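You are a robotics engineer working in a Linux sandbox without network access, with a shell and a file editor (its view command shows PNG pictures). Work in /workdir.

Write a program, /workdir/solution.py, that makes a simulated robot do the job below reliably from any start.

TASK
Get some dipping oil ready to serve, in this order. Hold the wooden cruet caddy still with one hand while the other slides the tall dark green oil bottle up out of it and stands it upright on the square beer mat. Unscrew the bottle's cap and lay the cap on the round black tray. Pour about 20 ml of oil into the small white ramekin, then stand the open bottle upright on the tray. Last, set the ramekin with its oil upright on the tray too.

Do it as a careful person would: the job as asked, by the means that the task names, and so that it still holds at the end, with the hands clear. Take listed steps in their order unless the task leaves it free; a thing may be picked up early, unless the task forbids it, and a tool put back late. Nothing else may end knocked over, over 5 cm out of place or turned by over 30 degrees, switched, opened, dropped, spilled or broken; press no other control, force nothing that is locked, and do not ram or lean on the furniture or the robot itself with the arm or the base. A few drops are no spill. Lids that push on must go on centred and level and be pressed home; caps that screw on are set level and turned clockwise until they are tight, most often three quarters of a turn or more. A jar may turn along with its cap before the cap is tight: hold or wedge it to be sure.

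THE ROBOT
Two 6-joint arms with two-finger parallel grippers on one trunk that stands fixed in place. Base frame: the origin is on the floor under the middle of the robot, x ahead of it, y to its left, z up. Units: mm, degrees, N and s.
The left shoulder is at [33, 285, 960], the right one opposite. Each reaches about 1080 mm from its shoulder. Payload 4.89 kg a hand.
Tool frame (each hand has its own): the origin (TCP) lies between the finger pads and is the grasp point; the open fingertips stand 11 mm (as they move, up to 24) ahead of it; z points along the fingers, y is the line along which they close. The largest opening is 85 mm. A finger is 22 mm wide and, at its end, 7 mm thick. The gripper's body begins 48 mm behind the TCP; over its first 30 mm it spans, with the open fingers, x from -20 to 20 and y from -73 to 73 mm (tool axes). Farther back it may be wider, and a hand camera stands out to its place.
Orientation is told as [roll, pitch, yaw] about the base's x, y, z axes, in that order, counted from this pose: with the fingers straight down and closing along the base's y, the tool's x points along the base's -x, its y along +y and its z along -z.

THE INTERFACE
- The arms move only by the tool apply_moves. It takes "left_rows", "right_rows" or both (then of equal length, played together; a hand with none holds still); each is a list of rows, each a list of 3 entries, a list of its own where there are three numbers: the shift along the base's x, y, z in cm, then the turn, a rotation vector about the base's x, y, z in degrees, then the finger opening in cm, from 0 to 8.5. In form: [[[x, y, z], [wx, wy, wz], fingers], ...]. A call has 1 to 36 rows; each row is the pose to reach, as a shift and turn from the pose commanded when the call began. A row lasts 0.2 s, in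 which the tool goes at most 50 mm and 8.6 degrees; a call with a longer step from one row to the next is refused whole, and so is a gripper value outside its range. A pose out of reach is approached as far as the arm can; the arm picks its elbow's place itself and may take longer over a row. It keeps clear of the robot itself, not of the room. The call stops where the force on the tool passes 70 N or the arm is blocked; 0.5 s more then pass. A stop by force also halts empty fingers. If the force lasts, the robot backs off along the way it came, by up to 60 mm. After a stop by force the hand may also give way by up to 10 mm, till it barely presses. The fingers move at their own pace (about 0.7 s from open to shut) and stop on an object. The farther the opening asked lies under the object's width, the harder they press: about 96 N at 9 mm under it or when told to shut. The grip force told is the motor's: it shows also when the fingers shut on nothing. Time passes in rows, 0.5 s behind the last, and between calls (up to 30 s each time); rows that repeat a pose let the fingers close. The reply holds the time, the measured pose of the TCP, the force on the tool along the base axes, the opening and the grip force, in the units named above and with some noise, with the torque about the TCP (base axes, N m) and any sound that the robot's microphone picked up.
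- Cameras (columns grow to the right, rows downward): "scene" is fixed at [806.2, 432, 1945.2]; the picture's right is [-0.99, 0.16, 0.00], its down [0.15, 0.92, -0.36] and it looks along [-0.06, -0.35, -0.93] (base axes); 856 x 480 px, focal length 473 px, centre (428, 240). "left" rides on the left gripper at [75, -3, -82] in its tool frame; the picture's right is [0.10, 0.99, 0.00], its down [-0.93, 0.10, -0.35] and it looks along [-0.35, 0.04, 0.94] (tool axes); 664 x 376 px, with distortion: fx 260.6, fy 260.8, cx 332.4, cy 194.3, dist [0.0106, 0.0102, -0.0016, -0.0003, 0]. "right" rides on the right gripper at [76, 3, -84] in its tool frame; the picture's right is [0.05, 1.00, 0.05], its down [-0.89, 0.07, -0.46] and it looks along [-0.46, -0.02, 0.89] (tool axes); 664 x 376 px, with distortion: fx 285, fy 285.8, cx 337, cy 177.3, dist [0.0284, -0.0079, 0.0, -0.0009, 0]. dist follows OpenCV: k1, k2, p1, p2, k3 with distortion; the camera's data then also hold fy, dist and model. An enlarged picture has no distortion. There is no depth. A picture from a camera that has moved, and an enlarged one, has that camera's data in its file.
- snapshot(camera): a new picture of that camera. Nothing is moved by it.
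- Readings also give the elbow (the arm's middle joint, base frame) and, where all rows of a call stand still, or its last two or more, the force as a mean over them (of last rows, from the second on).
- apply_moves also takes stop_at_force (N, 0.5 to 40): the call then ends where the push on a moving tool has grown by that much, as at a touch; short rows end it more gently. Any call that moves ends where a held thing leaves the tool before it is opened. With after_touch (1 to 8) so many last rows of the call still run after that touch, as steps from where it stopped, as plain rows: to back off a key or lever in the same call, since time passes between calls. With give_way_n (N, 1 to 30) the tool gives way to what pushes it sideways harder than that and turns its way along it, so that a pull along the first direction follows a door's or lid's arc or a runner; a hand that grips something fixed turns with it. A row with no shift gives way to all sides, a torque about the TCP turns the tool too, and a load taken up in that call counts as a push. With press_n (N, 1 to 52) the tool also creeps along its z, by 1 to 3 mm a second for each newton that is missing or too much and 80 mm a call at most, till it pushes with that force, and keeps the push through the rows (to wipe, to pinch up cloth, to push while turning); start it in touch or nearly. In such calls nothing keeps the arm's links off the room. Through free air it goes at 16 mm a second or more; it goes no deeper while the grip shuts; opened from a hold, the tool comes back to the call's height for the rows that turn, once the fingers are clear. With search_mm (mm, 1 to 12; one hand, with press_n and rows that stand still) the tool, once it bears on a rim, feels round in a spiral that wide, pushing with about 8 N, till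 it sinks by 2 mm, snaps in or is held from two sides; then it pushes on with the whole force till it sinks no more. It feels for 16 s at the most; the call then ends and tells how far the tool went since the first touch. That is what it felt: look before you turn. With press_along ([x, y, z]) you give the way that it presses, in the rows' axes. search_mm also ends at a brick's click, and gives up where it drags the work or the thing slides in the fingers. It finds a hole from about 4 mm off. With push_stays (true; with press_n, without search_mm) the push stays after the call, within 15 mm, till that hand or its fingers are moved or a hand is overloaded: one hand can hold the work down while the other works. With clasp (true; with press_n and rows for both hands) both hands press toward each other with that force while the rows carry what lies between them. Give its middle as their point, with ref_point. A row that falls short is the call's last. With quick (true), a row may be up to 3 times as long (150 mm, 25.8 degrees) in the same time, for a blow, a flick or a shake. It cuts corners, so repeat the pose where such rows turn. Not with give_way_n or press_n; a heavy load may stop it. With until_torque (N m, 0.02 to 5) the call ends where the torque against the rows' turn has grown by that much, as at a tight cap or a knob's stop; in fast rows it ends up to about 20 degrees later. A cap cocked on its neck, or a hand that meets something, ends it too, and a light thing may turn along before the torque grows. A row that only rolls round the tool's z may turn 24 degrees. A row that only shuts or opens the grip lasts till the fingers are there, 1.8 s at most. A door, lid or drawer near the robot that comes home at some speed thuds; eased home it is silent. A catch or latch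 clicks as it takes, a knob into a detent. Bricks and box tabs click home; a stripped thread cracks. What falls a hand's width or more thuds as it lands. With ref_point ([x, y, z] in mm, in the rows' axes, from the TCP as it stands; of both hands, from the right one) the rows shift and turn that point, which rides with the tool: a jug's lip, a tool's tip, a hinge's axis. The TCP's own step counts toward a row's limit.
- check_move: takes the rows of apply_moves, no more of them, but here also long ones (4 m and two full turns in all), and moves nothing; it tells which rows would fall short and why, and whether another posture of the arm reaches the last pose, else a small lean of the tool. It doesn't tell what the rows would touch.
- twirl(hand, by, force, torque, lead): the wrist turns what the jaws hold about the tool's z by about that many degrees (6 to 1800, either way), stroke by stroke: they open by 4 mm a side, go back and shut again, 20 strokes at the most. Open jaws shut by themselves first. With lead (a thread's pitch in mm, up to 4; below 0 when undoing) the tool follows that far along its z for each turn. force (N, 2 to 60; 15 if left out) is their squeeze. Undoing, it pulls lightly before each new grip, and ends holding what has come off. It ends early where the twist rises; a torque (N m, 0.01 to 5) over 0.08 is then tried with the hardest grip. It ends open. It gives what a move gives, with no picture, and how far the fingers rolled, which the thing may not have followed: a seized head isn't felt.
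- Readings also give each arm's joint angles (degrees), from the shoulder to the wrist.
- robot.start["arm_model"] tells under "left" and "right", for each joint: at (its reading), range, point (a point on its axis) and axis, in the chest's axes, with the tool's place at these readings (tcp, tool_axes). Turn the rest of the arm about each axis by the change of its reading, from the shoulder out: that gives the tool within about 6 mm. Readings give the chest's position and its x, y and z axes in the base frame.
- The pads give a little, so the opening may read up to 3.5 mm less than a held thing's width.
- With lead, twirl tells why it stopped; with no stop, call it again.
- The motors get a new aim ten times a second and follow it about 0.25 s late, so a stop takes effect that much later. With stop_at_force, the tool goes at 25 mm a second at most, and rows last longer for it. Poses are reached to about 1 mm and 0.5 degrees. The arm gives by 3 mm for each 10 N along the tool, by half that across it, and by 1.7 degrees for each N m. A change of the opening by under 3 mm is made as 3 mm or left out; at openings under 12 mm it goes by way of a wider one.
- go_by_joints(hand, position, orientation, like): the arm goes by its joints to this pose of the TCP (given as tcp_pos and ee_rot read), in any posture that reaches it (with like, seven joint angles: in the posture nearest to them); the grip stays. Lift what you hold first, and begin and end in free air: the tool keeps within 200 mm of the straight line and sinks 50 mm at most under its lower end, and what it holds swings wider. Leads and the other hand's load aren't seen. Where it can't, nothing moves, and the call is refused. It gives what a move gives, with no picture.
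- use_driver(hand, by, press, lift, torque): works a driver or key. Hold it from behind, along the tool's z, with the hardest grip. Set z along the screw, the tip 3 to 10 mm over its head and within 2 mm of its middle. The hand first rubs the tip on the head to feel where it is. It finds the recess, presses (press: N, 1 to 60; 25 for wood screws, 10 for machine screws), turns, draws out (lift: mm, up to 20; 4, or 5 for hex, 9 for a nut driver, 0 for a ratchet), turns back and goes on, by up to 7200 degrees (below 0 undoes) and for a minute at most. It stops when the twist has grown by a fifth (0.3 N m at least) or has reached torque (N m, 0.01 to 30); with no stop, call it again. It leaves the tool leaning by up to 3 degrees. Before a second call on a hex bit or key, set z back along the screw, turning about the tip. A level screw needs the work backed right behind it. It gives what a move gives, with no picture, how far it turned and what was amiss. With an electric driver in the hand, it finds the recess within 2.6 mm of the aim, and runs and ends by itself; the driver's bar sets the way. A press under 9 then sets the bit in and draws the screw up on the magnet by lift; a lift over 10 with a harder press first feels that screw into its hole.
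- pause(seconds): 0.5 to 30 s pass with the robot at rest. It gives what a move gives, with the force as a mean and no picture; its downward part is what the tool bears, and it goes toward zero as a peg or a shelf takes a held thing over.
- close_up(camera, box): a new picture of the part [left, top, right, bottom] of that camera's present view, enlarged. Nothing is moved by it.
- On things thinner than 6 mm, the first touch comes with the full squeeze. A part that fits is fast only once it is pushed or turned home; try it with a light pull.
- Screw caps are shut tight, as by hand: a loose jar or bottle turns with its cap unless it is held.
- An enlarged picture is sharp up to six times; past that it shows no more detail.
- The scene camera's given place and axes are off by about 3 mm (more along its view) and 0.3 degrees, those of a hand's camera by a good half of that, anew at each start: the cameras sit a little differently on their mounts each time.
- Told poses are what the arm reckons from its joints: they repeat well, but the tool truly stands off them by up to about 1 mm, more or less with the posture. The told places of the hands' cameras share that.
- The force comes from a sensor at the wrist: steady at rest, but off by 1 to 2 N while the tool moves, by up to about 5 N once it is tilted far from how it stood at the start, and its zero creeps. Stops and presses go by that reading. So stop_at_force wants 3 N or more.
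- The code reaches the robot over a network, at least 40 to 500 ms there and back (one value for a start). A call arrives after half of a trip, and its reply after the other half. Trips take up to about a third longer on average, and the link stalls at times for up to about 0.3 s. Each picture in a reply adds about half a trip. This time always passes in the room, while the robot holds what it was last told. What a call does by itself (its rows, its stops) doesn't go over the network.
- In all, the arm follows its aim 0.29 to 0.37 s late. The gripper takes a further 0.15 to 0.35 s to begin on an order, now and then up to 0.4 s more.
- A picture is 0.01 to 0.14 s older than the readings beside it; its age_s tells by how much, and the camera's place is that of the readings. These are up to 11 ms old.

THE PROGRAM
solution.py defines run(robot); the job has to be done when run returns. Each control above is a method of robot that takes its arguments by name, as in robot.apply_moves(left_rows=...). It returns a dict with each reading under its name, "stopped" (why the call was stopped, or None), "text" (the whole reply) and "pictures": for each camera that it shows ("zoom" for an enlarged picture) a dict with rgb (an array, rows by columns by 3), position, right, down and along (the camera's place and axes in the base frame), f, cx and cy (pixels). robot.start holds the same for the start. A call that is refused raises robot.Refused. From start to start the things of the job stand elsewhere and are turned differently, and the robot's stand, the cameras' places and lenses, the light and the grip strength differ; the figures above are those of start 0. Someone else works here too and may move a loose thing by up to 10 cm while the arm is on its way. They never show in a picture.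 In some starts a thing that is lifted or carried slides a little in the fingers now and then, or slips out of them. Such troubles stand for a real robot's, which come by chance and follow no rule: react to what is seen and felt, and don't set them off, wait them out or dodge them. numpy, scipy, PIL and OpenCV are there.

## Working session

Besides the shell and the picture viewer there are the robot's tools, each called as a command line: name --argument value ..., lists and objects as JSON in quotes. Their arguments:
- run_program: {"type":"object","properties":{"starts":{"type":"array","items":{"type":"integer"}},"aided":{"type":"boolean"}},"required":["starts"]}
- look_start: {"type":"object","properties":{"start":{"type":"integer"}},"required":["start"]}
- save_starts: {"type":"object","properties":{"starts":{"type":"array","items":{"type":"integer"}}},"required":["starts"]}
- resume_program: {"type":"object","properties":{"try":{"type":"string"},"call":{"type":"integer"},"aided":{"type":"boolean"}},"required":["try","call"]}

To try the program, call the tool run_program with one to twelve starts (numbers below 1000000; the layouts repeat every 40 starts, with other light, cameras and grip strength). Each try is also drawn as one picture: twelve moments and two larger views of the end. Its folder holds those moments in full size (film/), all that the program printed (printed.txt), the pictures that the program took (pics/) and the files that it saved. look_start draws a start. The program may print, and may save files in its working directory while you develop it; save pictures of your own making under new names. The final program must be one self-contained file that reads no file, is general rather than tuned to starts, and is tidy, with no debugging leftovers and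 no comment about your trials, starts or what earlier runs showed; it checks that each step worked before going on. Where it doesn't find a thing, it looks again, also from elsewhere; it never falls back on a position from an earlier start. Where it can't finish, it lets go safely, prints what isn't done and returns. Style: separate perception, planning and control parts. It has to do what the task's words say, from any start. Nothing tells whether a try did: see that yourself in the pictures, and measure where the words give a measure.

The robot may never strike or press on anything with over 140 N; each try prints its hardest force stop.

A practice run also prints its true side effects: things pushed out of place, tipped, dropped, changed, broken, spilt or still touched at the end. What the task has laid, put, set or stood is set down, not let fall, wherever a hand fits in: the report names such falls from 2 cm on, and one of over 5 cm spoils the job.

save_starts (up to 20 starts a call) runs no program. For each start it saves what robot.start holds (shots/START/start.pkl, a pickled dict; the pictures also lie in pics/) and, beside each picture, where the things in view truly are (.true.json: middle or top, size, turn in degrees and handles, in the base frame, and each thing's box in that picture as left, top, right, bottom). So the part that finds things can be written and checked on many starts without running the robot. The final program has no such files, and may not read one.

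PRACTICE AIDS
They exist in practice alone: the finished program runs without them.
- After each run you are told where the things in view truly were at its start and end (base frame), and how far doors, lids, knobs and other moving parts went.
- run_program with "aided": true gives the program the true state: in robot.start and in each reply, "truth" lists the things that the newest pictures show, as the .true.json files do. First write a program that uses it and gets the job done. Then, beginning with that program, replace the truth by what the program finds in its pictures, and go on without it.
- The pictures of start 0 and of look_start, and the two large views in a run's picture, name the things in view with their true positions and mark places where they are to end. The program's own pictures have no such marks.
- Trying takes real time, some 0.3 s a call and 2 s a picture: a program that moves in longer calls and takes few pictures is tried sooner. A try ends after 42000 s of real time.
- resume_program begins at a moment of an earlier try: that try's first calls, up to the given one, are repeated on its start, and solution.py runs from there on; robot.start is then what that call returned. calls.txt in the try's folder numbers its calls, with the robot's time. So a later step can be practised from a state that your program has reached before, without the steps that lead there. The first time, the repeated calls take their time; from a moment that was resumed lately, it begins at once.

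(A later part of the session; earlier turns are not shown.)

```bash
cd /workdir && cat parts/12_clutter.py parts/14_eyes.py parts/30_control.py
```

```text
CLUTTER_CELL, CLUTTER_TOP = 8.0, 320.0
TABLE_X, TABLE_Y = np.arange(440.0, 1350.0, CLUTTER_CELL), np.arange(-800.0, 1000.0, CLUTTER_CELL)


def outside_hull(corners, points):
    """How far points lie outside the level convex hull of the corners."""
    sides = ConvexHull(corners[:, :2]).equations
    return (points[..., :2] @ sides[:, :2].T + sides[:, 2]).max(-1)


def speck_contrast(view, feet):
    """How much a patch of the cap's size, at each of these places, differs from an even ground around it."""
    colour = view.log_colour(blur=max(0.7, view.pixels_per_mm(feet.mean(0))))
    inner, outer = (sample(colour, view.project(feet[:, None] + circle)[0])
                    for circle in (np.vstack([ring(3.0, 20.0, 4)[0], ring(9.0, 20.0, 10)[0]]), ring(32.0, 20.0, 16)[0]))
    ground = np.median(outer, 1, keepdims=True)
    return norm(np.maximum(inner - ground, 0.4 * (ground - inner))).mean(1) - np.percentile(norm(outer - ground), 75, 1)


def lying_cap(view, foot):
    """The sighting, near a place, of the cap on its side: a patch of fine ribs that run along its axis."""
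    steps = spread(36.0, 0.25)
    feet = foot + grid(steps, steps, [0.0])
    patch = sample(view.log_colour(blur=0.7)[..., 1], view.project(feet + 18.0 * EZ)[0]).reshape(len(steps), -1)
    along_x, along_y = np.gradient(patch - cv2.GaussianBlur(patch, (0, 0), 4.0))
    ribs = np.dstack([along_y ** 2 - along_x ** 2, -2 * along_x * along_y])     # their direction, at twice the angle
    ribs /= norm(ribs)[..., None] + 0.012 ** 2
    ribs = cv2.GaussianBlur(ribs, (0, 0), 24.0, borderType=cv2.BORDER_CONSTANT).reshape(-1, 2)
    middle, sight = norm(ribs).argmax(), view.eye - foot
    doubt = (2.0 + 7.0 * norm(sight[:2]) / sight[2]) ** 2 * np.eye(3)
    return Sighting(upright(feet[middle], azimuth(ribs[middle]) / 2), doubt, norm(ribs[middle]), 1.0, view.camera, 0.17)


def sharp_patches(marked, brightness):
    """The marked patches with a sharp border: things have one, a sheen has none."""
    count, labels = cv2.connectedComponents(marked)
    kernel = np.ones((3, 3), np.uint8)
    border = marked > cv2.erode(marked, kernel)
    sharp = cv2.morphologyEx(brightness, cv2.MORPH_GRADIENT, kernel)[border] > 0.4
    keep = np.bincount(labels[border], sharp, count) > 12 + 0.35 * np.bincount(labels[border], None, count)
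    return keep[labels].astype(np.uint8)


def clutter_heights(views, table_z, known, balls):
    """Heights of the other things on the table, such as a standing menu, cell by cell.

    A cell is built up as far as its column looks pale from above, unless a hand's
    camera sees bare table at its foot.  Outside the scene camera's view the hands'
    cameras decide.  Known holds points of the things of the job; the balls cover
    these things and the arms.
    """
    levels = np.arange(5.0, CLUTTER_TOP, 10.0)
    points = grid(TABLE_X, TABLE_Y, table_z + levels).reshape(len(TABLE_X), len(TABLE_Y), -1, 3)
    feet = points[:, :, 0]
    slack = cv2.getStructuringElement(cv2.MORPH_ELLIPSE, (7, 7))
    from_above = np.zeros(points.shape[:3])
    pale_votes, bare_foot = np.zeros(feet.shape[:2]), np.zeros(feet.shape[:2], bool)
    for view in views:
        colour, uv = view.log_colour(blur=0.5), view.project(points)[0]
        mask = np.uint8(view.nearness(balls) == 0)
        between = uv[outside_hull(known, feet) < 0, 0]
        table = sample(colour, between)[sample(mask, between, 0) > 0.99]
        if len(table) < 50:
            continue
        red, green, blue = np.moveaxis(colour - np.median(table, 0), -1, 0)
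        pale = sharp_patches(((green > 0.3) & (blue > 0.45)) * mask, green.copy())
        unlike = (np.hypot(red - green, blue - green) > 0.18) | (np.abs(green) > 0.45)
        pale, unlike = (sample((2.0 * cv2.dilate(marked * mask, slack) - 1.0) * mask, uv, 0)
                        for marked in (pale, unlike))
        if view.camera == "scene":
            from_above = pale
        else:
            pale_votes += pale[..., 3:15].mean(-1) > 0.4
            bare_foot |= unlike[..., :6].mean(-1) < -0.5
    rise = np.cumsum(from_above + 0.01, -1)
    heights = np.where(rise.max(-1) >= 4.0, levels[rise.argmax(-1)] + 10.0, 0.0)
    heights[(np.abs(from_above).sum(-1) < 4.0) & (rise[..., -1] > 0) & (pale_votes >= 2)] = CLUTTER_TOP
    heights[bare_foot | (cKDTree(known[:, :2]).query(feet[..., :2])[0] < 18.0)] = 0.0
    return heights


ANYWHERE = np.diag([200.0, 200.0, 2.5]) ** 2     # the doubt about a thing of which only the height is known


def fuse(sightings):
    """The pose that best agrees with the sightings, turned like the first, and the doubt that is left."""
    weights = np.linalg.inv([sighting.doubt for sighting in sightings])
    doubt = np.linalg.inv(weights.sum(0))
    position = doubt @ sum(weight @ origin(sighting.pose) for weight, sighting in zip(weights, sightings))
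    return frame(position, sightings[0].pose[:3, :3]), doubt


def agreeing(sightings):
    """The strongest group of sightings that agree within their doubts, the best one first."""
    def agree(a, b):
        gap = origin(a.pose) - origin(b.pose)
        return gap @ np.linalg.solve(a.doubt + b.doubt, gap) < 3.2 ** 2

    groups = [[other for other in ranked(sightings) if agree(one, other)] for one in sightings if one.camera]
    return max(groups, key=lambda group: sum(sighting.merit for sighting in group), default=[])


class Eyes:
    """Takes the pictures and keeps the world's poses up to date."""

    def __init__(self, robot, world):
        self.robot, self.world = robot, world
        self.lenses = {camera: View(camera, picture) for camera, picture in robot.start["pictures"].items()}
        self.scene_error = np.zeros(3)
        self.doubts = {}
        self.old_specks = None      # what looked like a loose cap from the outset

    def corrected(self, view):
        if view.camera == "scene":
            view.pose = frame(-self.scene_error) @ view.pose
        return view

    def lens(self, camera):
        """A camera as it stands now, without a new picture."""
        view = copy(self.lenses[camera])
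        if camera in HANDS:
            view.pose = self.world.tools[camera] @ self.world.arms[camera].mount
        return self.corrected(view)

    def snapshot(self, camera):
        return self.corrected(View(camera, self.robot.snapshot(camera=camera)["pictures"][camera]))

    def close_up(self, camera, points, margin):
        lens = self.lens(camera)
        uv = lens.project(points)[0]
        margin = margin * lens.pixels_per_mm(points.mean(0))
        low = np.clip(uv.min(0) - margin, 0, lens.size - 24)
        high = np.clip(uv.max(0) + margin, low + 23, lens.size - 1)
        if np.any(high - low > 0.85 * lens.size):
            return self.snapshot(camera)
        reply = self.robot.close_up(camera=camera, box=[int(edge) for edge in (*low, *high)])
        return self.corrected(View(camera, reply["pictures"]["zoom"]))

    def screens(self, *without):
        """Balls of all that may hide a thing."""
        arms = [self.world.arm_balls(hand) + (0, 0, 0, 2.0) for hand in HANDS]
        return np.vstack(arms + [self.world.thing_balls(without) + (0, 0, 0, 1.0)])

    def look(self, camera, name, outline, pose, margin):
        view = self.close_up(camera, transform(pose, outline.points), margin)
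        return Look(view, outline, pose, self.screens(*self.world.parts(name)))

    def outline(self, name):
        if name == "bottle":
            return bottle_outline(self.world.capped, 110.0 if self.world.bottle_in_caddy() else 0.0)
        return OUTLINES[name]

    def cameras_on(self, name, least=IN_VIEW):
        """The cameras that should have a thing in view, the best one first."""
        outline, pose, worth = self.outline(name), self.world.poses[name], {}
        screens, middle = self.screens(*self.world.parts(name)), transform(pose, outline.middle[None])[0]
        for camera in HANDS if name == "bottle" else (*HANDS, "scene"):
            lens = self.lens(camera)
            points, _, _, shows = outline.seen(lens, pose)
            share = np.sum(shows & lens.shows(points, lens.nearness(screens))) / max(shows.sum(), 1)
            grazing = name in ("mat", "tray", "ramekin") and unit(lens.eye - middle)[2] < 0.22
            if share > least and lens.project(middle)[1] > 60.0 and not grazing:
                worth[camera] = share ** 2 / (600.0 + norm(lens.eye - middle))
        return sorted(worth, key=worth.get, reverse=True)

    def sighting(self, name, camera, reach):
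        """A thing as a camera sees it, where it was or else up to reach from there; None if it does not."""
        pose = self.world.poses[name]
        look = self.look(camera, name, self.outline(name), pose, reach + 15.0)
        poses, freedom = variants(name, pose)
        found = look.sight(pose[None], 16.0, freedom + "z")
        if found.merit < 0.5:
            elsewhere = look.sight(poses, reach, freedom + "z")
            if elsewhere.merit > found.merit + 0.1:
                found = elsewhere
        if name == "cap" and self.world.cap_tumbled and not found.convincing:
            found = lying_cap(self.close_up(camera, transform(pose, CAP_RADIUS * EZ[None]), 45.0), origin(pose))
        return found if found.convincing else None

    def locate(self, name, reach=115.0, wanted=2):
        """Looks for a thing near where it was; returns the sightings that placed it."""
        before = self.world.poses[name]
        memory = Sighting(before, self.doubts.get(name, ANYWHERE) + 2.0 ** 2 * np.eye(3))
        sightings, group, seen = [memory], [], []
        for camera in self.cameras_on(name):
            if len(seen) < wanted:
                sightings += filter(None, [self.sighting(name, camera, reach)])
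                group = agreeing(sightings)
                seen = [sighting for sighting in group if sighting.camera]
        if sum(sighting.merit for sighting in group) < 0.4:
            return []
        pose, self.doubts[name] = fuse(seen + [memory if len(group) > len(seen) else Sighting(before, ANYWHERE)])
        if name == "caddy" and pose[:3, 0] @ before[:3, 0] < 0:
            pose = pose @ turn(EZ, 180.0)
        self.world.set_pose(name, pose)
        return seen

    def bottle_slide(self, hand):
        """The pose to which the bottle has slid in a hand's fingers, or None if it has stayed put."""
        pivot = origin(self.world.held[hand][1])[2] * EZ
        outline, pose = self.outline("bottle").about(pivot), self.world.poses["bottle"] @ frame(pivot)
        looks = [self.look(camera, "bottle", outline, pose, 50.0) for camera in self.cameras_on("bottle", 0.15)]
        amounts, gain = fit_slide(looks, pose) if looks else (np.zeros(3), 0.0)
        slid, ends = nudge(pose, "xzY", amounts), np.array([0 * EZ, BOTTLE_HEIGHT * EZ]) - pivot
        if gain > 16.0 and norm(transform(slid, ends) - transform(pose, ends)).max() > 7.0:
            return slid @ frame(-pivot)
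        return None

    def scan(self, view, name):
        """Places anywhere on the table where a picture may show a thing, the likeliest first."""
        middle = np.array([TABLE_X.mean(), TABLE_Y.mean(), self.world.table_z])
        poses, freedom = variants(name, frame(middle))
        if name == "tray":
            poses, freedom = np.array([nudge(poses[0], "s", [size]) for size in spread(14.0, 2.0)]), "xys"
        outline, screens = OUTLINES[name], self.screens(*self.world.poses)
        places = Look(view, outline, poses[0], screens).search(poses, (np.ptp(TABLE_X) / 2, np.ptp(TABLE_Y) / 2), 6)
        fits = [Look(view, outline, pose, screens).refine(pose, freedom) for pose in places]
        others = [self.world.footprint(other) for other in self.world.poses if other != name]
        return [fit.pose for fit in ranked(fits) if all(outside_hull(other, origin(fit.pose)) > 0 for other in others)]

    def discover(self, name, views):
        """Searches whole pictures for a thing and confirms it in close-ups; returns those sightings."""
        for view in views:
            for pose in self.scan(view, name):
                self.world.poses[name], self.doubts[name] = pose, np.diag([200.0, 200.0, 10.0]) ** 2
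                group = self.locate(name, 30.0, 3)
                if sum(sighting.merit for sighting in group) > 0.55:
                    return group
        self.world.poses.pop(name, None)
        return []

    def discover_bottle(self):
        """Finds the bottle in the caddy, and turns the caddy's frame so that the bottle stands at -x."""
        world = self.world
        world.poses["bottle"], self.doubts["bottle"] = frame(world.position("caddy") + CADDY_FLOOR * EZ), ANYWHERE
        if not (self.locate("bottle", 60.0) and world.bottle_in_caddy()):
            del world.poses["bottle"]
            return False
        if (world.position("bottle") - world.position("caddy")) @ world.poses["caddy"][:3, 0] > 0:
            world.poses["caddy"] = world.poses["caddy"] @ turn(EZ, 180.0)
        return True

    def discover_cap(self, camera):
        """Searches a whole picture for a speck that was not there at first, and confirms it as the cap in close-ups."""
        world, before, view = self.world, self.world.poses["cap"], self.snapshot(camera)
        feet = grid(TABLE_X, TABLE_Y, [world.table_z])
        free = [outside_hull(world.footprint(name), feet) > 12.0 for name in ("caddy", "ramekin", "mat")]
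        free += [outside_hull(world.table, feet) < 150.0, self.old_specks.query(feet)[0] > 20.0,
                 view.shows(feet + CAP_RADIUS * EZ, view.nearness(self.screens("cap")))]
        contrast = speck_contrast(view, feet) * np.all(free, 0)
        world.cap_tumbled = True
        for _ in range(3):
            if contrast.max() > 0.4:
                foot = feet[contrast.argmax()]
                world.poses["cap"], self.doubts["cap"] = frame((*foot[:2], world.ground(foot))), ANYWHERE
                if sum(sighting.merit for sighting in self.locate("cap", 20.0)) > 0.33:
                    return True
                contrast[norm(feet - foot) < 3 * CAP_RADIUS] = 0.0
        world.poses["cap"] = before
        return False

    def chart(self, groups, views):
        """From the first sightings: the table, the scene camera's error and the other things."""
        world = self.world
        errors = []
        for name, group in groups.items():
            on_table = Sighting(frame((*world.position(name)[:2], world.table_z)), ANYWHERE * np.diag([1, 1, 0.1]))
            world.poses[name], self.doubts[name] = fuse(group + [on_table])
            errors += [origin(one.pose) - world.position(name) for one in group
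                       if one.camera == "scene" and len(group) > 1 and name != "tray"]
        self.scene_error = np.median(errors, 0) if errors else np.zeros(3)
        world.outline_work()

        cells = grid(TABLE_X, TABLE_Y, [world.table_z])
        covered = cells[np.any([outside_hull(world.footprint(name), cells) < 0 for name in groups], 0)]
        balls = np.vstack([self.screens() + (0, 0, 0, 6.0), balls_at(covered, 12.0),
                           placed(world.poses["caddy"], balls_at(grid([-38, 38], [-12, 12], [310]), 30.0)),
                           placed(world.poses["caddy"], balls_at(grid([-40], [-42, 42], [76]), 28.0))])
        views = [self.corrected(view) for view in views]
        self.old_specks = cKDTree(cells[speck_contrast(views[0], cells) > 0.3])
        heights = clutter_heights(views, world.table_z, covered, balls).ravel()
        world.clutter = balls_at(np.vstack([cells[heights > drop] + (heights[heights > drop, None] - drop) * EZ
                                            for drop in np.arange(0.0, CLUTTER_TOP, 20.0)]), GRAIN)


class OilGauge:
    """Reads the oil in the ramekin from how high it stands on the wall that faces a hand's camera."""

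    FLOOR, FLOOR_RADIUS, FLARE = 8.0, 36.8, 0.09
    FILM = 2.0      # depth of a puddle that does not yet cover the floor
    HEIGHTS = np.arange(3.0, 36.0, 0.2)

    def __init__(self, eyes, camera):
        self.eyes, self.camera, self.pose = eyes, camera, eyes.world.poses["ramekin"]
        self.framed = transform(self.pose, OUTLINES["ramekin"].points)

    def look(self):
        """A new look at the ramekin, which has to be still in its place."""
        view = self.eyes.close_up(self.camera, self.framed, 12.0)
        look = Look(view, OUTLINES["ramekin"], self.pose, self.eyes.screens("ramekin") + (0, 0, 0, 4.0))
        found = look.refine(self.pose, "xyz")
        if found.match < 0.75 or norm(np.cross(origin(found.pose - self.pose), view.pose[:3, 2])) > 8.0:
            raise Failure("the ramekin is not where it was")
        self.pose = found.pose
        return look

    def colours(self, look, points):
        """Log colours at points inside the ramekin, masked where something hides them."""
        view, eye = look.view, look.view.eye - origin(self.pose)
        at_rim = points + (eye - points) * ((RAMEKIN_HEIGHT - points[..., 2:]) / (eye[2] - points[..., 2:]))
        uv = view.project(points + origin(self.pose))[0]
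        hidden = (norm(at_rim[..., :2]) > 38.5) | ~view.shows(points + origin(self.pose), look.nearness)
        return [np.ma.array(channel, mask=hidden) for channel in np.moveaxis(sample(view.log_colour(blur=0.8), uv), -1, 0)]

    def volume(self, level):
        depth = level - self.FLOOR
        return np.pi * (self.FLOOR_RADIUS + self.FLARE * depth / 2) ** 2 * depth / 1000.0

    def read(self):
        """Millilitres in the ramekin: the level is the sharp edge at which the wall's yellow ends."""
        look = self.look()
        radii = self.FLOOR_RADIUS + self.FLARE * (self.HEIGHTS - self.FLOOR)
        around = heading(azimuth(origin(self.pose) - look.view.eye) + np.arange(-45.0, 45.0, 0.5))
        _, green, blue = self.colours(look, radii[:, None, None] * around + self.HEIGHTS[:, None, None] * EZ)
        white = np.ma.median((green - blue)[self.HEIGHTS > 22.0])
        yellow = (np.ma.median(green - blue, 1) - white).filled(0.0)
        level = self.HEIGHTS[np.argmin(yellow > max(0.12, 0.35 * yellow[:10].mean()))]
        if level > self.FLOOR + 1.0:
            level = step_position(self.HEIGHTS, np.gradient(blue, axis=0).mean(1).filled(0.0), level)

        floor = grid(spread(36.0, 1.5), spread(36.0, 1.5), [self.FLOOR])
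        _, green, blue = self.colours(look, floor[norm(floor[:, :2]) < self.FLOOR_RADIUS - 3.0])
        wet = np.sum((green - blue).filled(0.0) > white + 0.18) / max(green.count(), 1)
        return max(wet * self.volume(self.FLOOR + self.FILM), self.volume(level))


def step_position(places, slope, near):
    """The middle of the steepest rise near a place."""
    slope = np.convolve(slope, np.hanning(11), "same") * (np.abs(places - near) < 2.5)
    top = np.maximum(slope - 0.6 * slope.max(), 0)
    return places @ top / top.sum() if top.any() else near


# =============================================================================
# Control
# =============================================================================

MAX_ROWS, ROW_SHIFT, ROW_TURN, CALL_TURN = 36, 48.0, 8.2, 165.0
OPEN = 85.0


def eased(waypoints, step, step_angle):
    """Poses along the legs between waypoints that start and end each leg slowly."""
    poses = []
    for leg in zip(waypoints[:-1], waypoints[1:]):
        fine, at = line(leg, step / 4, step_angle / 4), 0
        while at < len(fine) - 1:
            at += min(4, 1 + at, (len(fine) - at) // 2)
            poses.append(fine[at])
    return np.array(poses)


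class Hands:
    """Moves the hands and keeps the world's picture of them up to date."""

    def __init__(self, robot, world):
        self.robot, self.world, self.reply = robot, world, robot.start
        self.fingers = {hand: OPEN for hand in HANDS}
        self.grips = {}     # hand -> grip, from its way in until it has drawn back

    def call(self, control, **arguments):
        self.reply = getattr(self.robot, control)(**arguments)
        self.world.update(self.reply)
        for hand, (name, _) in list(self.world.held.items()):
            if self.world.openings[hand] < max(0.35 * self.grips[hand].width, self.fingers[hand] + 1.0):
                self.world.let_go(hand)
                self.world.dropped.add(name)
                raise Failure(f"the {name} slipped out of the {hand} hand")
        return self.reply["stopped"]

    def play(self, hand, poses, **options):
        """Sends a hand through poses, one to a row; returns why it stopped early, if it did."""
        poses = line([self.world.tools[hand], *poses], ROW_SHIFT, ROW_TURN)[1:]
        while len(poses):
            here = self.world.tools[hand]
            count = np.argmax(np.r_[norm(turn_between(here, poses[:MAX_ROWS])) > CALL_TURN, True])
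            part, poses = poses[:count], poses[count:]
            rows = [[(shift / 10).tolist(), spin.tolist(), self.fingers[hand] / 10]
                    for shift, spin in zip(origin(part) - origin(here), turn_between(here, part))]
            stopped = self.call("apply_moves", **{hand + "_rows": rows}, **options)
            if stopped:
                return stopped
        return None

    def follow(self, hand, poses, **options):
        stopped = self.play(hand, poses, **options)
        here = self.world.tools[hand]
        if norm(origin(here) - origin(poses[-1])) > 6.0 or norm(turn_between(here, poses[-1])) > 3.5:
            raise Failure(f"the {hand} hand did not arrive ({stopped or 'it fell short'})")

    def trace(self, hand, path, step=10.0, rest=0, **options):
        """Follows a path closely, from where the hand is, and rests at its end for some rows."""
        fine = line([self.world.tools[hand], *path], step / 8, 0.5)
        self.follow(hand, [*fine[::-8][::-1], *[fine[-1]] * rest], **options)

    def travel(self, hand, goal, opening=None):
        """Takes a hand to a pose by a clear way."""
        world = self.world
        gear = world.gear(hand)
        if opening is not None:
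            self.fingers[hand] = min(opening, self.fingers[hand])
            gear = np.vstack([gear, gripper_balls(opening)]) if opening > world.openings[hand] else gripper_balls(opening)
        space = Space(world, hand, others=world.arm_balls(OTHER[hand]))
        poses = eased(Router(space, world.tools[hand], goal, gear).find(), *((32.0, 6.0) if hand in world.held else (44.0, 7.5)))
        try:
            self.follow(hand, poses)
        finally:
            if "blocked" in (self.reply["stopped"] or ""):
                world.note_obstacle(hand, poses)
        if opening is not None and opening > self.fingers[hand]:
            self.set_fingers(hand, opening)

    def set_fingers(self, hand, opening):
        self.fingers[hand] = opening
        self.play(hand, [self.world.tools[hand]] * 2)

    def reach_in(self, stance, force):
        self.grips[stance.hand] = stance.grip
        self.trace(stance.hand, stance.way_in[::6], 5.0, stop_at_force=force)

    def close(self, hand):
        grip = self.grips[hand]
        self.set_fingers(hand, 0.0)
        if not -4.5 < self.world.openings[hand] - grip.width < 4.0:
            raise Failure(f"the {hand} hand missed the {grip.thing}")
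        self.hold(hand)

    def hold(self, hand):
        self.world.held[hand] = self.grips[hand].thing, self.grips[hand].pose
        self.world.dropped.discard(self.grips[hand].thing)
        self.world.update(self.reply)

    def note_slide(self, hand, pose):
        self.grips[hand] = replace(self.grips[hand], pose=inverse(pose) @ self.world.tools[hand])
        self.hold(hand)

    def lower(self, hand, drop):
        """Lowers a load that is expected to land after drop until it is felt to; returns how much sooner it did."""
        name, floor, last = self.grips[hand].thing, origin(self.world.tools[hand])[2] - drop, np.inf
        for _ in range(4):
            left = origin(self.world.tools[hand])[2] - floor
            heights = np.r_[np.arange(left - 4.0, 8.0, -4.0), np.arange(min(left - 1.5, 8.0), -32.0, -1.5)]
            if not self.play(hand, slide(EZ, heights - left) @ self.world.tools[hand], stop_at_force=4.0):
                break
            left = origin(self.world.tools[hand])[2] - floor
            if left < 6.0 or last - left < 2.0:
                self.note_slide(hand, slide(EZ, -left) @ self.world.poses[name])
                return left
            last = left
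        raise Failure(f"the {name} did not land")

    def release(self, hand):
        """Opens the fingers and draws the hand straight back."""
        grip = self.grips.pop(hand)
        self.world.let_go(hand)
        self.set_fingers(hand, grip.opening)
        self.trace(hand, [self.world.tools[hand] @ slide(EZ, -grip.reach)], 14.0)

    def unscrew(self, hand):
        """Turns the cap between the fingers until it comes off; tells whether it did."""
        for _ in range(3):
            self.call("twirl", hand=hand, by=-900.0, force=30.0, torque=2.5, lead=-3.0)
            holding = self.world.openings[hand] < CAP_GRIP.width + 1.5
            self.fingers[hand] = CAP_GRIP.width + (-5.0 if holding else 8.0)
            if holding:
                return self.world.openings[hand] > CAP_GRIP.width - 4.5
        return False
```

```bash
cd /workdir && cat dev/mock.py && cat dev/t18.py && cat dev/truemenu.py && cat dev/t12.py && ls shots/9 shots/9/pics shots/24/pics
```

```text
"""Kinematic mock of the whole job on saved layouts: python dev/mock.py [-p seed] starts"""
import sys,time,traceback;sys.path.insert(0,'/workdir/dev')
from common import *
import sol as S
from scipy.spatial.transform import Rotation as Rot
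class Robot:
    class Refused(Exception):pass
    def __init__(s,d):
        s.start=d;s.P={h:S.tool_pose(d,h) for h in S.HANDS};s.w={h:85. for h in S.HANDS};s.t=0;s.block={h:0 for h in S.HANDS};s.minclear=99;s.maxz=0
    def reply(s):
        r={'stopped':None,'time_s':s.t,'text':''}
        for h in S.HANDS:
            r[h+'_tcp_pos']=S.origin(s.P[h]);r[h+'_ee_rot']=Rot.from_matrix((s.P[h]@S.FINGERS_DOWN)[:3,:3]).as_euler('xyz',degrees=True);r[h+'_grip_width']=s.w[h];r[h+'_force']=[0,0,0];r[h+'_moment']=[0,0,0]
        return r
    def apply_moves(s,left_rows=None,right_rows=None,**k):
        h='left' if left_rows else 'right';rows=left_rows or right_rows;P0=s.P[h];assert len(rows)<=36
        for d,w,g in rows:
            P=S.frame(S.origin(P0)+10*np.array(d),Rot.from_rotvec(w,degrees=True).as_matrix()@P0[:3,:3]);tb=S.turn_between(s.P[h],P)
            assert S.norm(S.origin(P)-S.origin(s.P[h]))<50 and (S.norm(tb)<8.6 or abs(tb@P[:3,2])>.999*S.norm(tb) and S.norm(tb)<24),(d,w,tb)
            s.P[h]=P;s.w[h]=max(g*10,s.block[h])
        s.t+=.2*len(rows)+.8
        return s.reply()
    def pause(s,seconds): s.t+=seconds;return s.reply()
    def twirl(s,hand,**k):
        s.P[hand]=s.P[hand]@S.turn(S.EZ,-150);s.w[hand]=s.block[hand]=27.3;s.t+=20;return dict(s.reply(),stopped='it has come off its thread and is still held')
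def clutter(s,W):
    import os
    f=f'/workdir/dev/cache/clutter{s}.npy'
    if os.path.exists(f): return np.load(f)
    return S.NO_BALLS
def go(s,seed=None,verbose=False):
    d,T=load(s);R=Robot(d);log=LOG[0]=[];rng=np.random.default_rng(None if seed is None else seed*100+s)
    def survey(job):
        W=job.world;W.poses={n:tpose(S,T[NAMES[n]]) for n in NAMES};W.table_z=W.poses['caddy'][2,3]
        for n in('bottle','ramekin','tray'): W.poses[n]=S.frame(W.position(n))
        W.poses['tray']=S.nudge(W.poses['tray'],'s',[T['round tray']['size'][0]/3.5-100])
        four=('mat','tray','ramekin','caddy');b=W.poses.pop('bottle');W.outline_work();W.poses['bottle']=b
        W.clutter=clutter(s,W)
        if seed is not None:
            for _ in range(200):
                n=four[rng.integers(4)];sh=S.heading(rng.uniform(0,360))*rng.uniform(40,100);fp=W.footprint(n)+sh;fp=S.resample(np.vstack([fp,fp[:1]]),10)[0]
                if all(S.outside_hull(W.footprint(o),fp).min()>10 for o in four if o!=n) and S.cKDTree(W.clutter[:,:2]).query(fp[:,:2])[0].min()>10 and fp[:,0].min()>W.table[:,0].min()-10 and (W.position(n)+sh)[0]<max(1030,W.position(n)[0]):
                    W.set_pose(n,S.frame(sh)@W.poses[n]);log.append(f'[{n} {sh[0]:.0f},{sh[1]:.0f}]');break
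        for h in S.HANDS: job.stand_back(h)
    S.Job.survey=survey;S.Eyes.locate=lambda *a,**k:[1]
    S.Eyes.bottle_slide=lambda *a:None
    class G:
        def __init__(s,e,c,*a): s.v=0;s.e=e;W=e.world;r=S.origin(W.tools[c]@W.arms[c].mount)-W.position('ramekin');log.append(f'watch({S.norm(r):.0f},{90-S.angle_between(r,S.EZ):.0f},{S.wrap(S.azimuth(r)-S.azimuth(W.position("bottle")-W.position("ramekin"))):.0f})')
        def read(s):
            if S.angle_between(s.e.world.poses['bottle'][:3,2],S.EZ)>83 or s.v: s.v+=3
            return s.v
    S.OilGauge=G
    def close_on(self,hand): grip=self.grips[hand];R.block[hand]=grip.width;orig['close_on'](self,hand);log.append(f'{hand[0].upper()}+{grip.thing[:3]}({self.world.arms[hand].leeway(self.world.arms[hand].posture(R.P[hand])[0]):.0f})')
    def lower(self,hand,drop): self.trace(hand,[S.slide(S.EZ,-drop)@R.P[hand]]);log.append(f'{hand[0].upper()}-({self.world.arms[hand].leeway(self.world.arms[hand].posture(R.P[hand])[0]):.0f})');return 0.
    def release(self,hand): R.block[hand]=0;orig['release'](self,hand)
    def best(o,w):
        b=orig['best'](o,w)
        if w.startswith('draw'): log.append(f'm{b.merit:.0f} lean{S.angle_between((b.path[-1]@S.inverse(b.grip.pose))[:3,2],S.EZ):.0f}')
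        if w.startswith('slide'): c=b.path[[0,-1]]@S.inverse(b.grip.pose);log.append(f'SLIDE({S.norm(S.origin(c[1]-c[0])):.0f},{S.turn_between(*c)[2]:.0f})')
        return b
    S.Hands.close=close_on;S.Hands.lower=lower;S.Hands.release=release;S.best=best
    S.print=lambda *a:log.append('\n     !!'+' '.join(a)) if not a[0].startswith('Done') else None
    t=time.time()
    try: S.run(R)
    except Exception: log.append('!!'+' | '.join(traceback.format_exc().splitlines()[-4:]))
    print(f'{s:2d} cpu{time.time()-t:.0f} sim{R.t:.0f}',' '.join(log),flush=True)
np.set_printoptions(linewidth=250,precision=0,suppress=True)
_route=S.Router.find
def route(r):
    t=time.time();self=r.space
    try:
        w=_route(r);z=S.origin(np.array(w))[:,2]
        if self.hand in self.world.held and z.max()-max(z[0],z[-1])>60: LOG[0].append(f'HIGH{z.max()-max(z[0],z[-1]):.0f}{self.world.held[self.hand][0][0]}')
        return w
    finally:
        if time.time()-t>3:
            e=r.ends;print('   slow route %.1f'%(time.time()-t),self.hand,self.world.held.get(self.hand,[0])[0],S.origin(e).ravel(),S.azimuth(e[:,:3,2]),self.arm.posture(e)[0].ravel(),r.end_room,S.origin(self.world.tools[S.OTHER[self.hand]]),self.world.position('bottle'))
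S.Router.find=route;LOG=[0]
orig={'close_on':S.Hands.close,'release':S.Hands.release,'best':S.best}
if __name__=='__main__':
    a=sys.argv[1:];seed=None
    if a[0]=='-p': seed=int(a[1]);a=a[2:]
    S.ATTEMPTS=1;S.Job.attempt.__defaults__=(1,)
    for s in map(int,a): go(s,seed)
import sys;sys.path.insert(0,'/workdir/dev')
from common import *
import sol as S
from sol import *
np.set_printoptions(precision=0,suppress=True,linewidth=220)
def world(s):
    d,T=load(s);W=World(d);W.poses={n:tpose(S,T[NAMES[n]]) for n in NAMES};W.table_z=W.poses['caddy'][2,3]
    for n in('bottle','ramekin','tray'): W.poses[n]=frame(W.position(n))
    W.poses['tray']=nudge(W.poses['tray'],'s',[T['round tray']['size'][0]/3.5-100])
    W.poses.pop('bottle');W.outline_work();W.poses['bottle']=frame(W.position('mat'));W.clutter=np.load(f'/workdir/dev/cache/clutter{s}.npy');return W
def top(o):
    if not o: return '-'
    b=ranked(o)[0]; return f'{len(o)}:m{b.merit:.0f}@{origin(b.place)[:2]}y{yaw_of(b.place):.0f}'
if __name__=='__main__':
  for s in (9,24):
    W=world(s)
    for h in HANDS:
        for n,gs in (('body',BODY_GRIPS),('neck',NECK_GRIPS[4:]),('rim',RIM_GRIPS),('cap',[CAP_GRIP,CAP_GRIPS[1]])):
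            sp=Space(W,h,[gs[0].thing]); print(s,h,n,'tray',top([x for g in gs for x in stances(sp,g,tray_spots(W,g.thing))]),'| home',top([x for g in gs for x in stances(sp,g,W.position(g.thing))]) if n!='cap' else '')
    W.held['left']='bottle',BODY_GRIPS[0].pose;W.openings['left']=54;W.capped=False
    ways=[Pouring(0.0,'left',*way) for way in product(range(-130,131,10),(25,35,45,55),(1,-1))]
    home=W.position('ramekin').copy()
    for p in [home,(1040,300,0),(980,400,0),(850,420,0),(1040,150,0)]:
        W.poses['ramekin']=frame((*p[:2],W.table_z))
        m=Space(W,'left',['ramekin']).rate(np.array([w.poses(W,POUR_TILTS) for w in ways]),W.gear('left'))
        print('pour',p[:2],np.isfinite(m).sum(),m.max().round(),[(w.yaw,w.pitch,w.side,round(w.merit)) for w in pourings(W,'left')][:2],W.sides)
import sys;sys.path.insert(0,'/workdir/dev')
import numpy as np, sol as S
t=float(sys.argv[1])
for s,poly,h in((24,[(614,93),(674,1),(778,-31),(835,-123)],310),(9,[(564,137),(588,37),(671,-24),(693,-125)],292)):
    c=S.grid(S.TABLE_X,S.TABLE_Y,[747]);c=c[S.cKDTree(S.resample(poly,2)[0]).query(c[:,:2])[0]<t]
    np.save(f'/workdir/dev/cache/clutter{s}.npy',S.balls_at(np.vstack([c+z*S.EZ for z in np.arange(325,0,-20)]),4.5))
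"""clutter maps from cached surveys -> /tmp/a.png; -w writes dev/cache/clutter{layout}.npy"""
import sys,time;sys.path.insert(0,'/workdir/dev')
from common import *
import sol as S
ims=[];a=[x for x in sys.argv[1:] if x!='-w'];res=2.6
for s in map(int,a):
    W,A=pickle.load(open(f'/workdir/dev/cache/survey{s}.pkl','rb'));t=time.time();H=S.clutter_heights(*A);v=A[0][0]
    X=S.grid(np.arange(1400,400,-res),np.arange(900,-600,-res),[W.table_z]).reshape(len(np.arange(1400,400,-res)),-1,3)
    im=(255*(S.sample(v.rgb,v.project(X)[0],0)/255)**.7).astype(np.uint8)
    for (i,j),h in np.ndenumerate(H):
        if h: cv2.circle(im,(int((900-S.TABLE_Y[j])/res),int((1400-S.TABLE_X[i])/res)),0 if h<250 else 1,(255,0,0) if h>250 else (255,160,0) if h>150 else (0,255,0) if h>80 else (0,160,255),-1)
    cv2.putText(im,f'{s} {time.time()-t:.1f}s',(3,14),0,.5,(255,255,255));ims.append(im)
    if '-w' in sys.argv:
        cells=S.grid(S.TABLE_X,S.TABLE_Y,[tpose(S,load(s%40)[1]['cruet caddy'])[2,3]]);h=H.ravel()
        np.save(f'/workdir/dev/cache/clutter{s%40}.npy',S.balls_at(np.vstack([cells[h>d]+(h[h>d,None]-d)*S.EZ for d in np.arange(0,S.CLUTTER_TOP,20.)]),S.GRAIN))
while len(ims)%3: ims.append(0*ims[0])
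cv2.imwrite('/tmp/a.png',np.vstack([np.hstack(ims[i:i+3]) for i in range(0,len(ims),3)])[...,::-1])
shots/24/pics:
000_left.json
000_left.png
000_left.true.json
000_right.json
000_right.png
000_right.true.json
000_scene.json
000_scene.png
000_scene.true.json

shots/9:
pics
start.pkl

shots/9/pics:
000_left.json
000_left.png
000_left.true.json
000_right.json
000_right.png
000_right.true.json
000_scene.json
000_scene.png
000_scene.true.json
```

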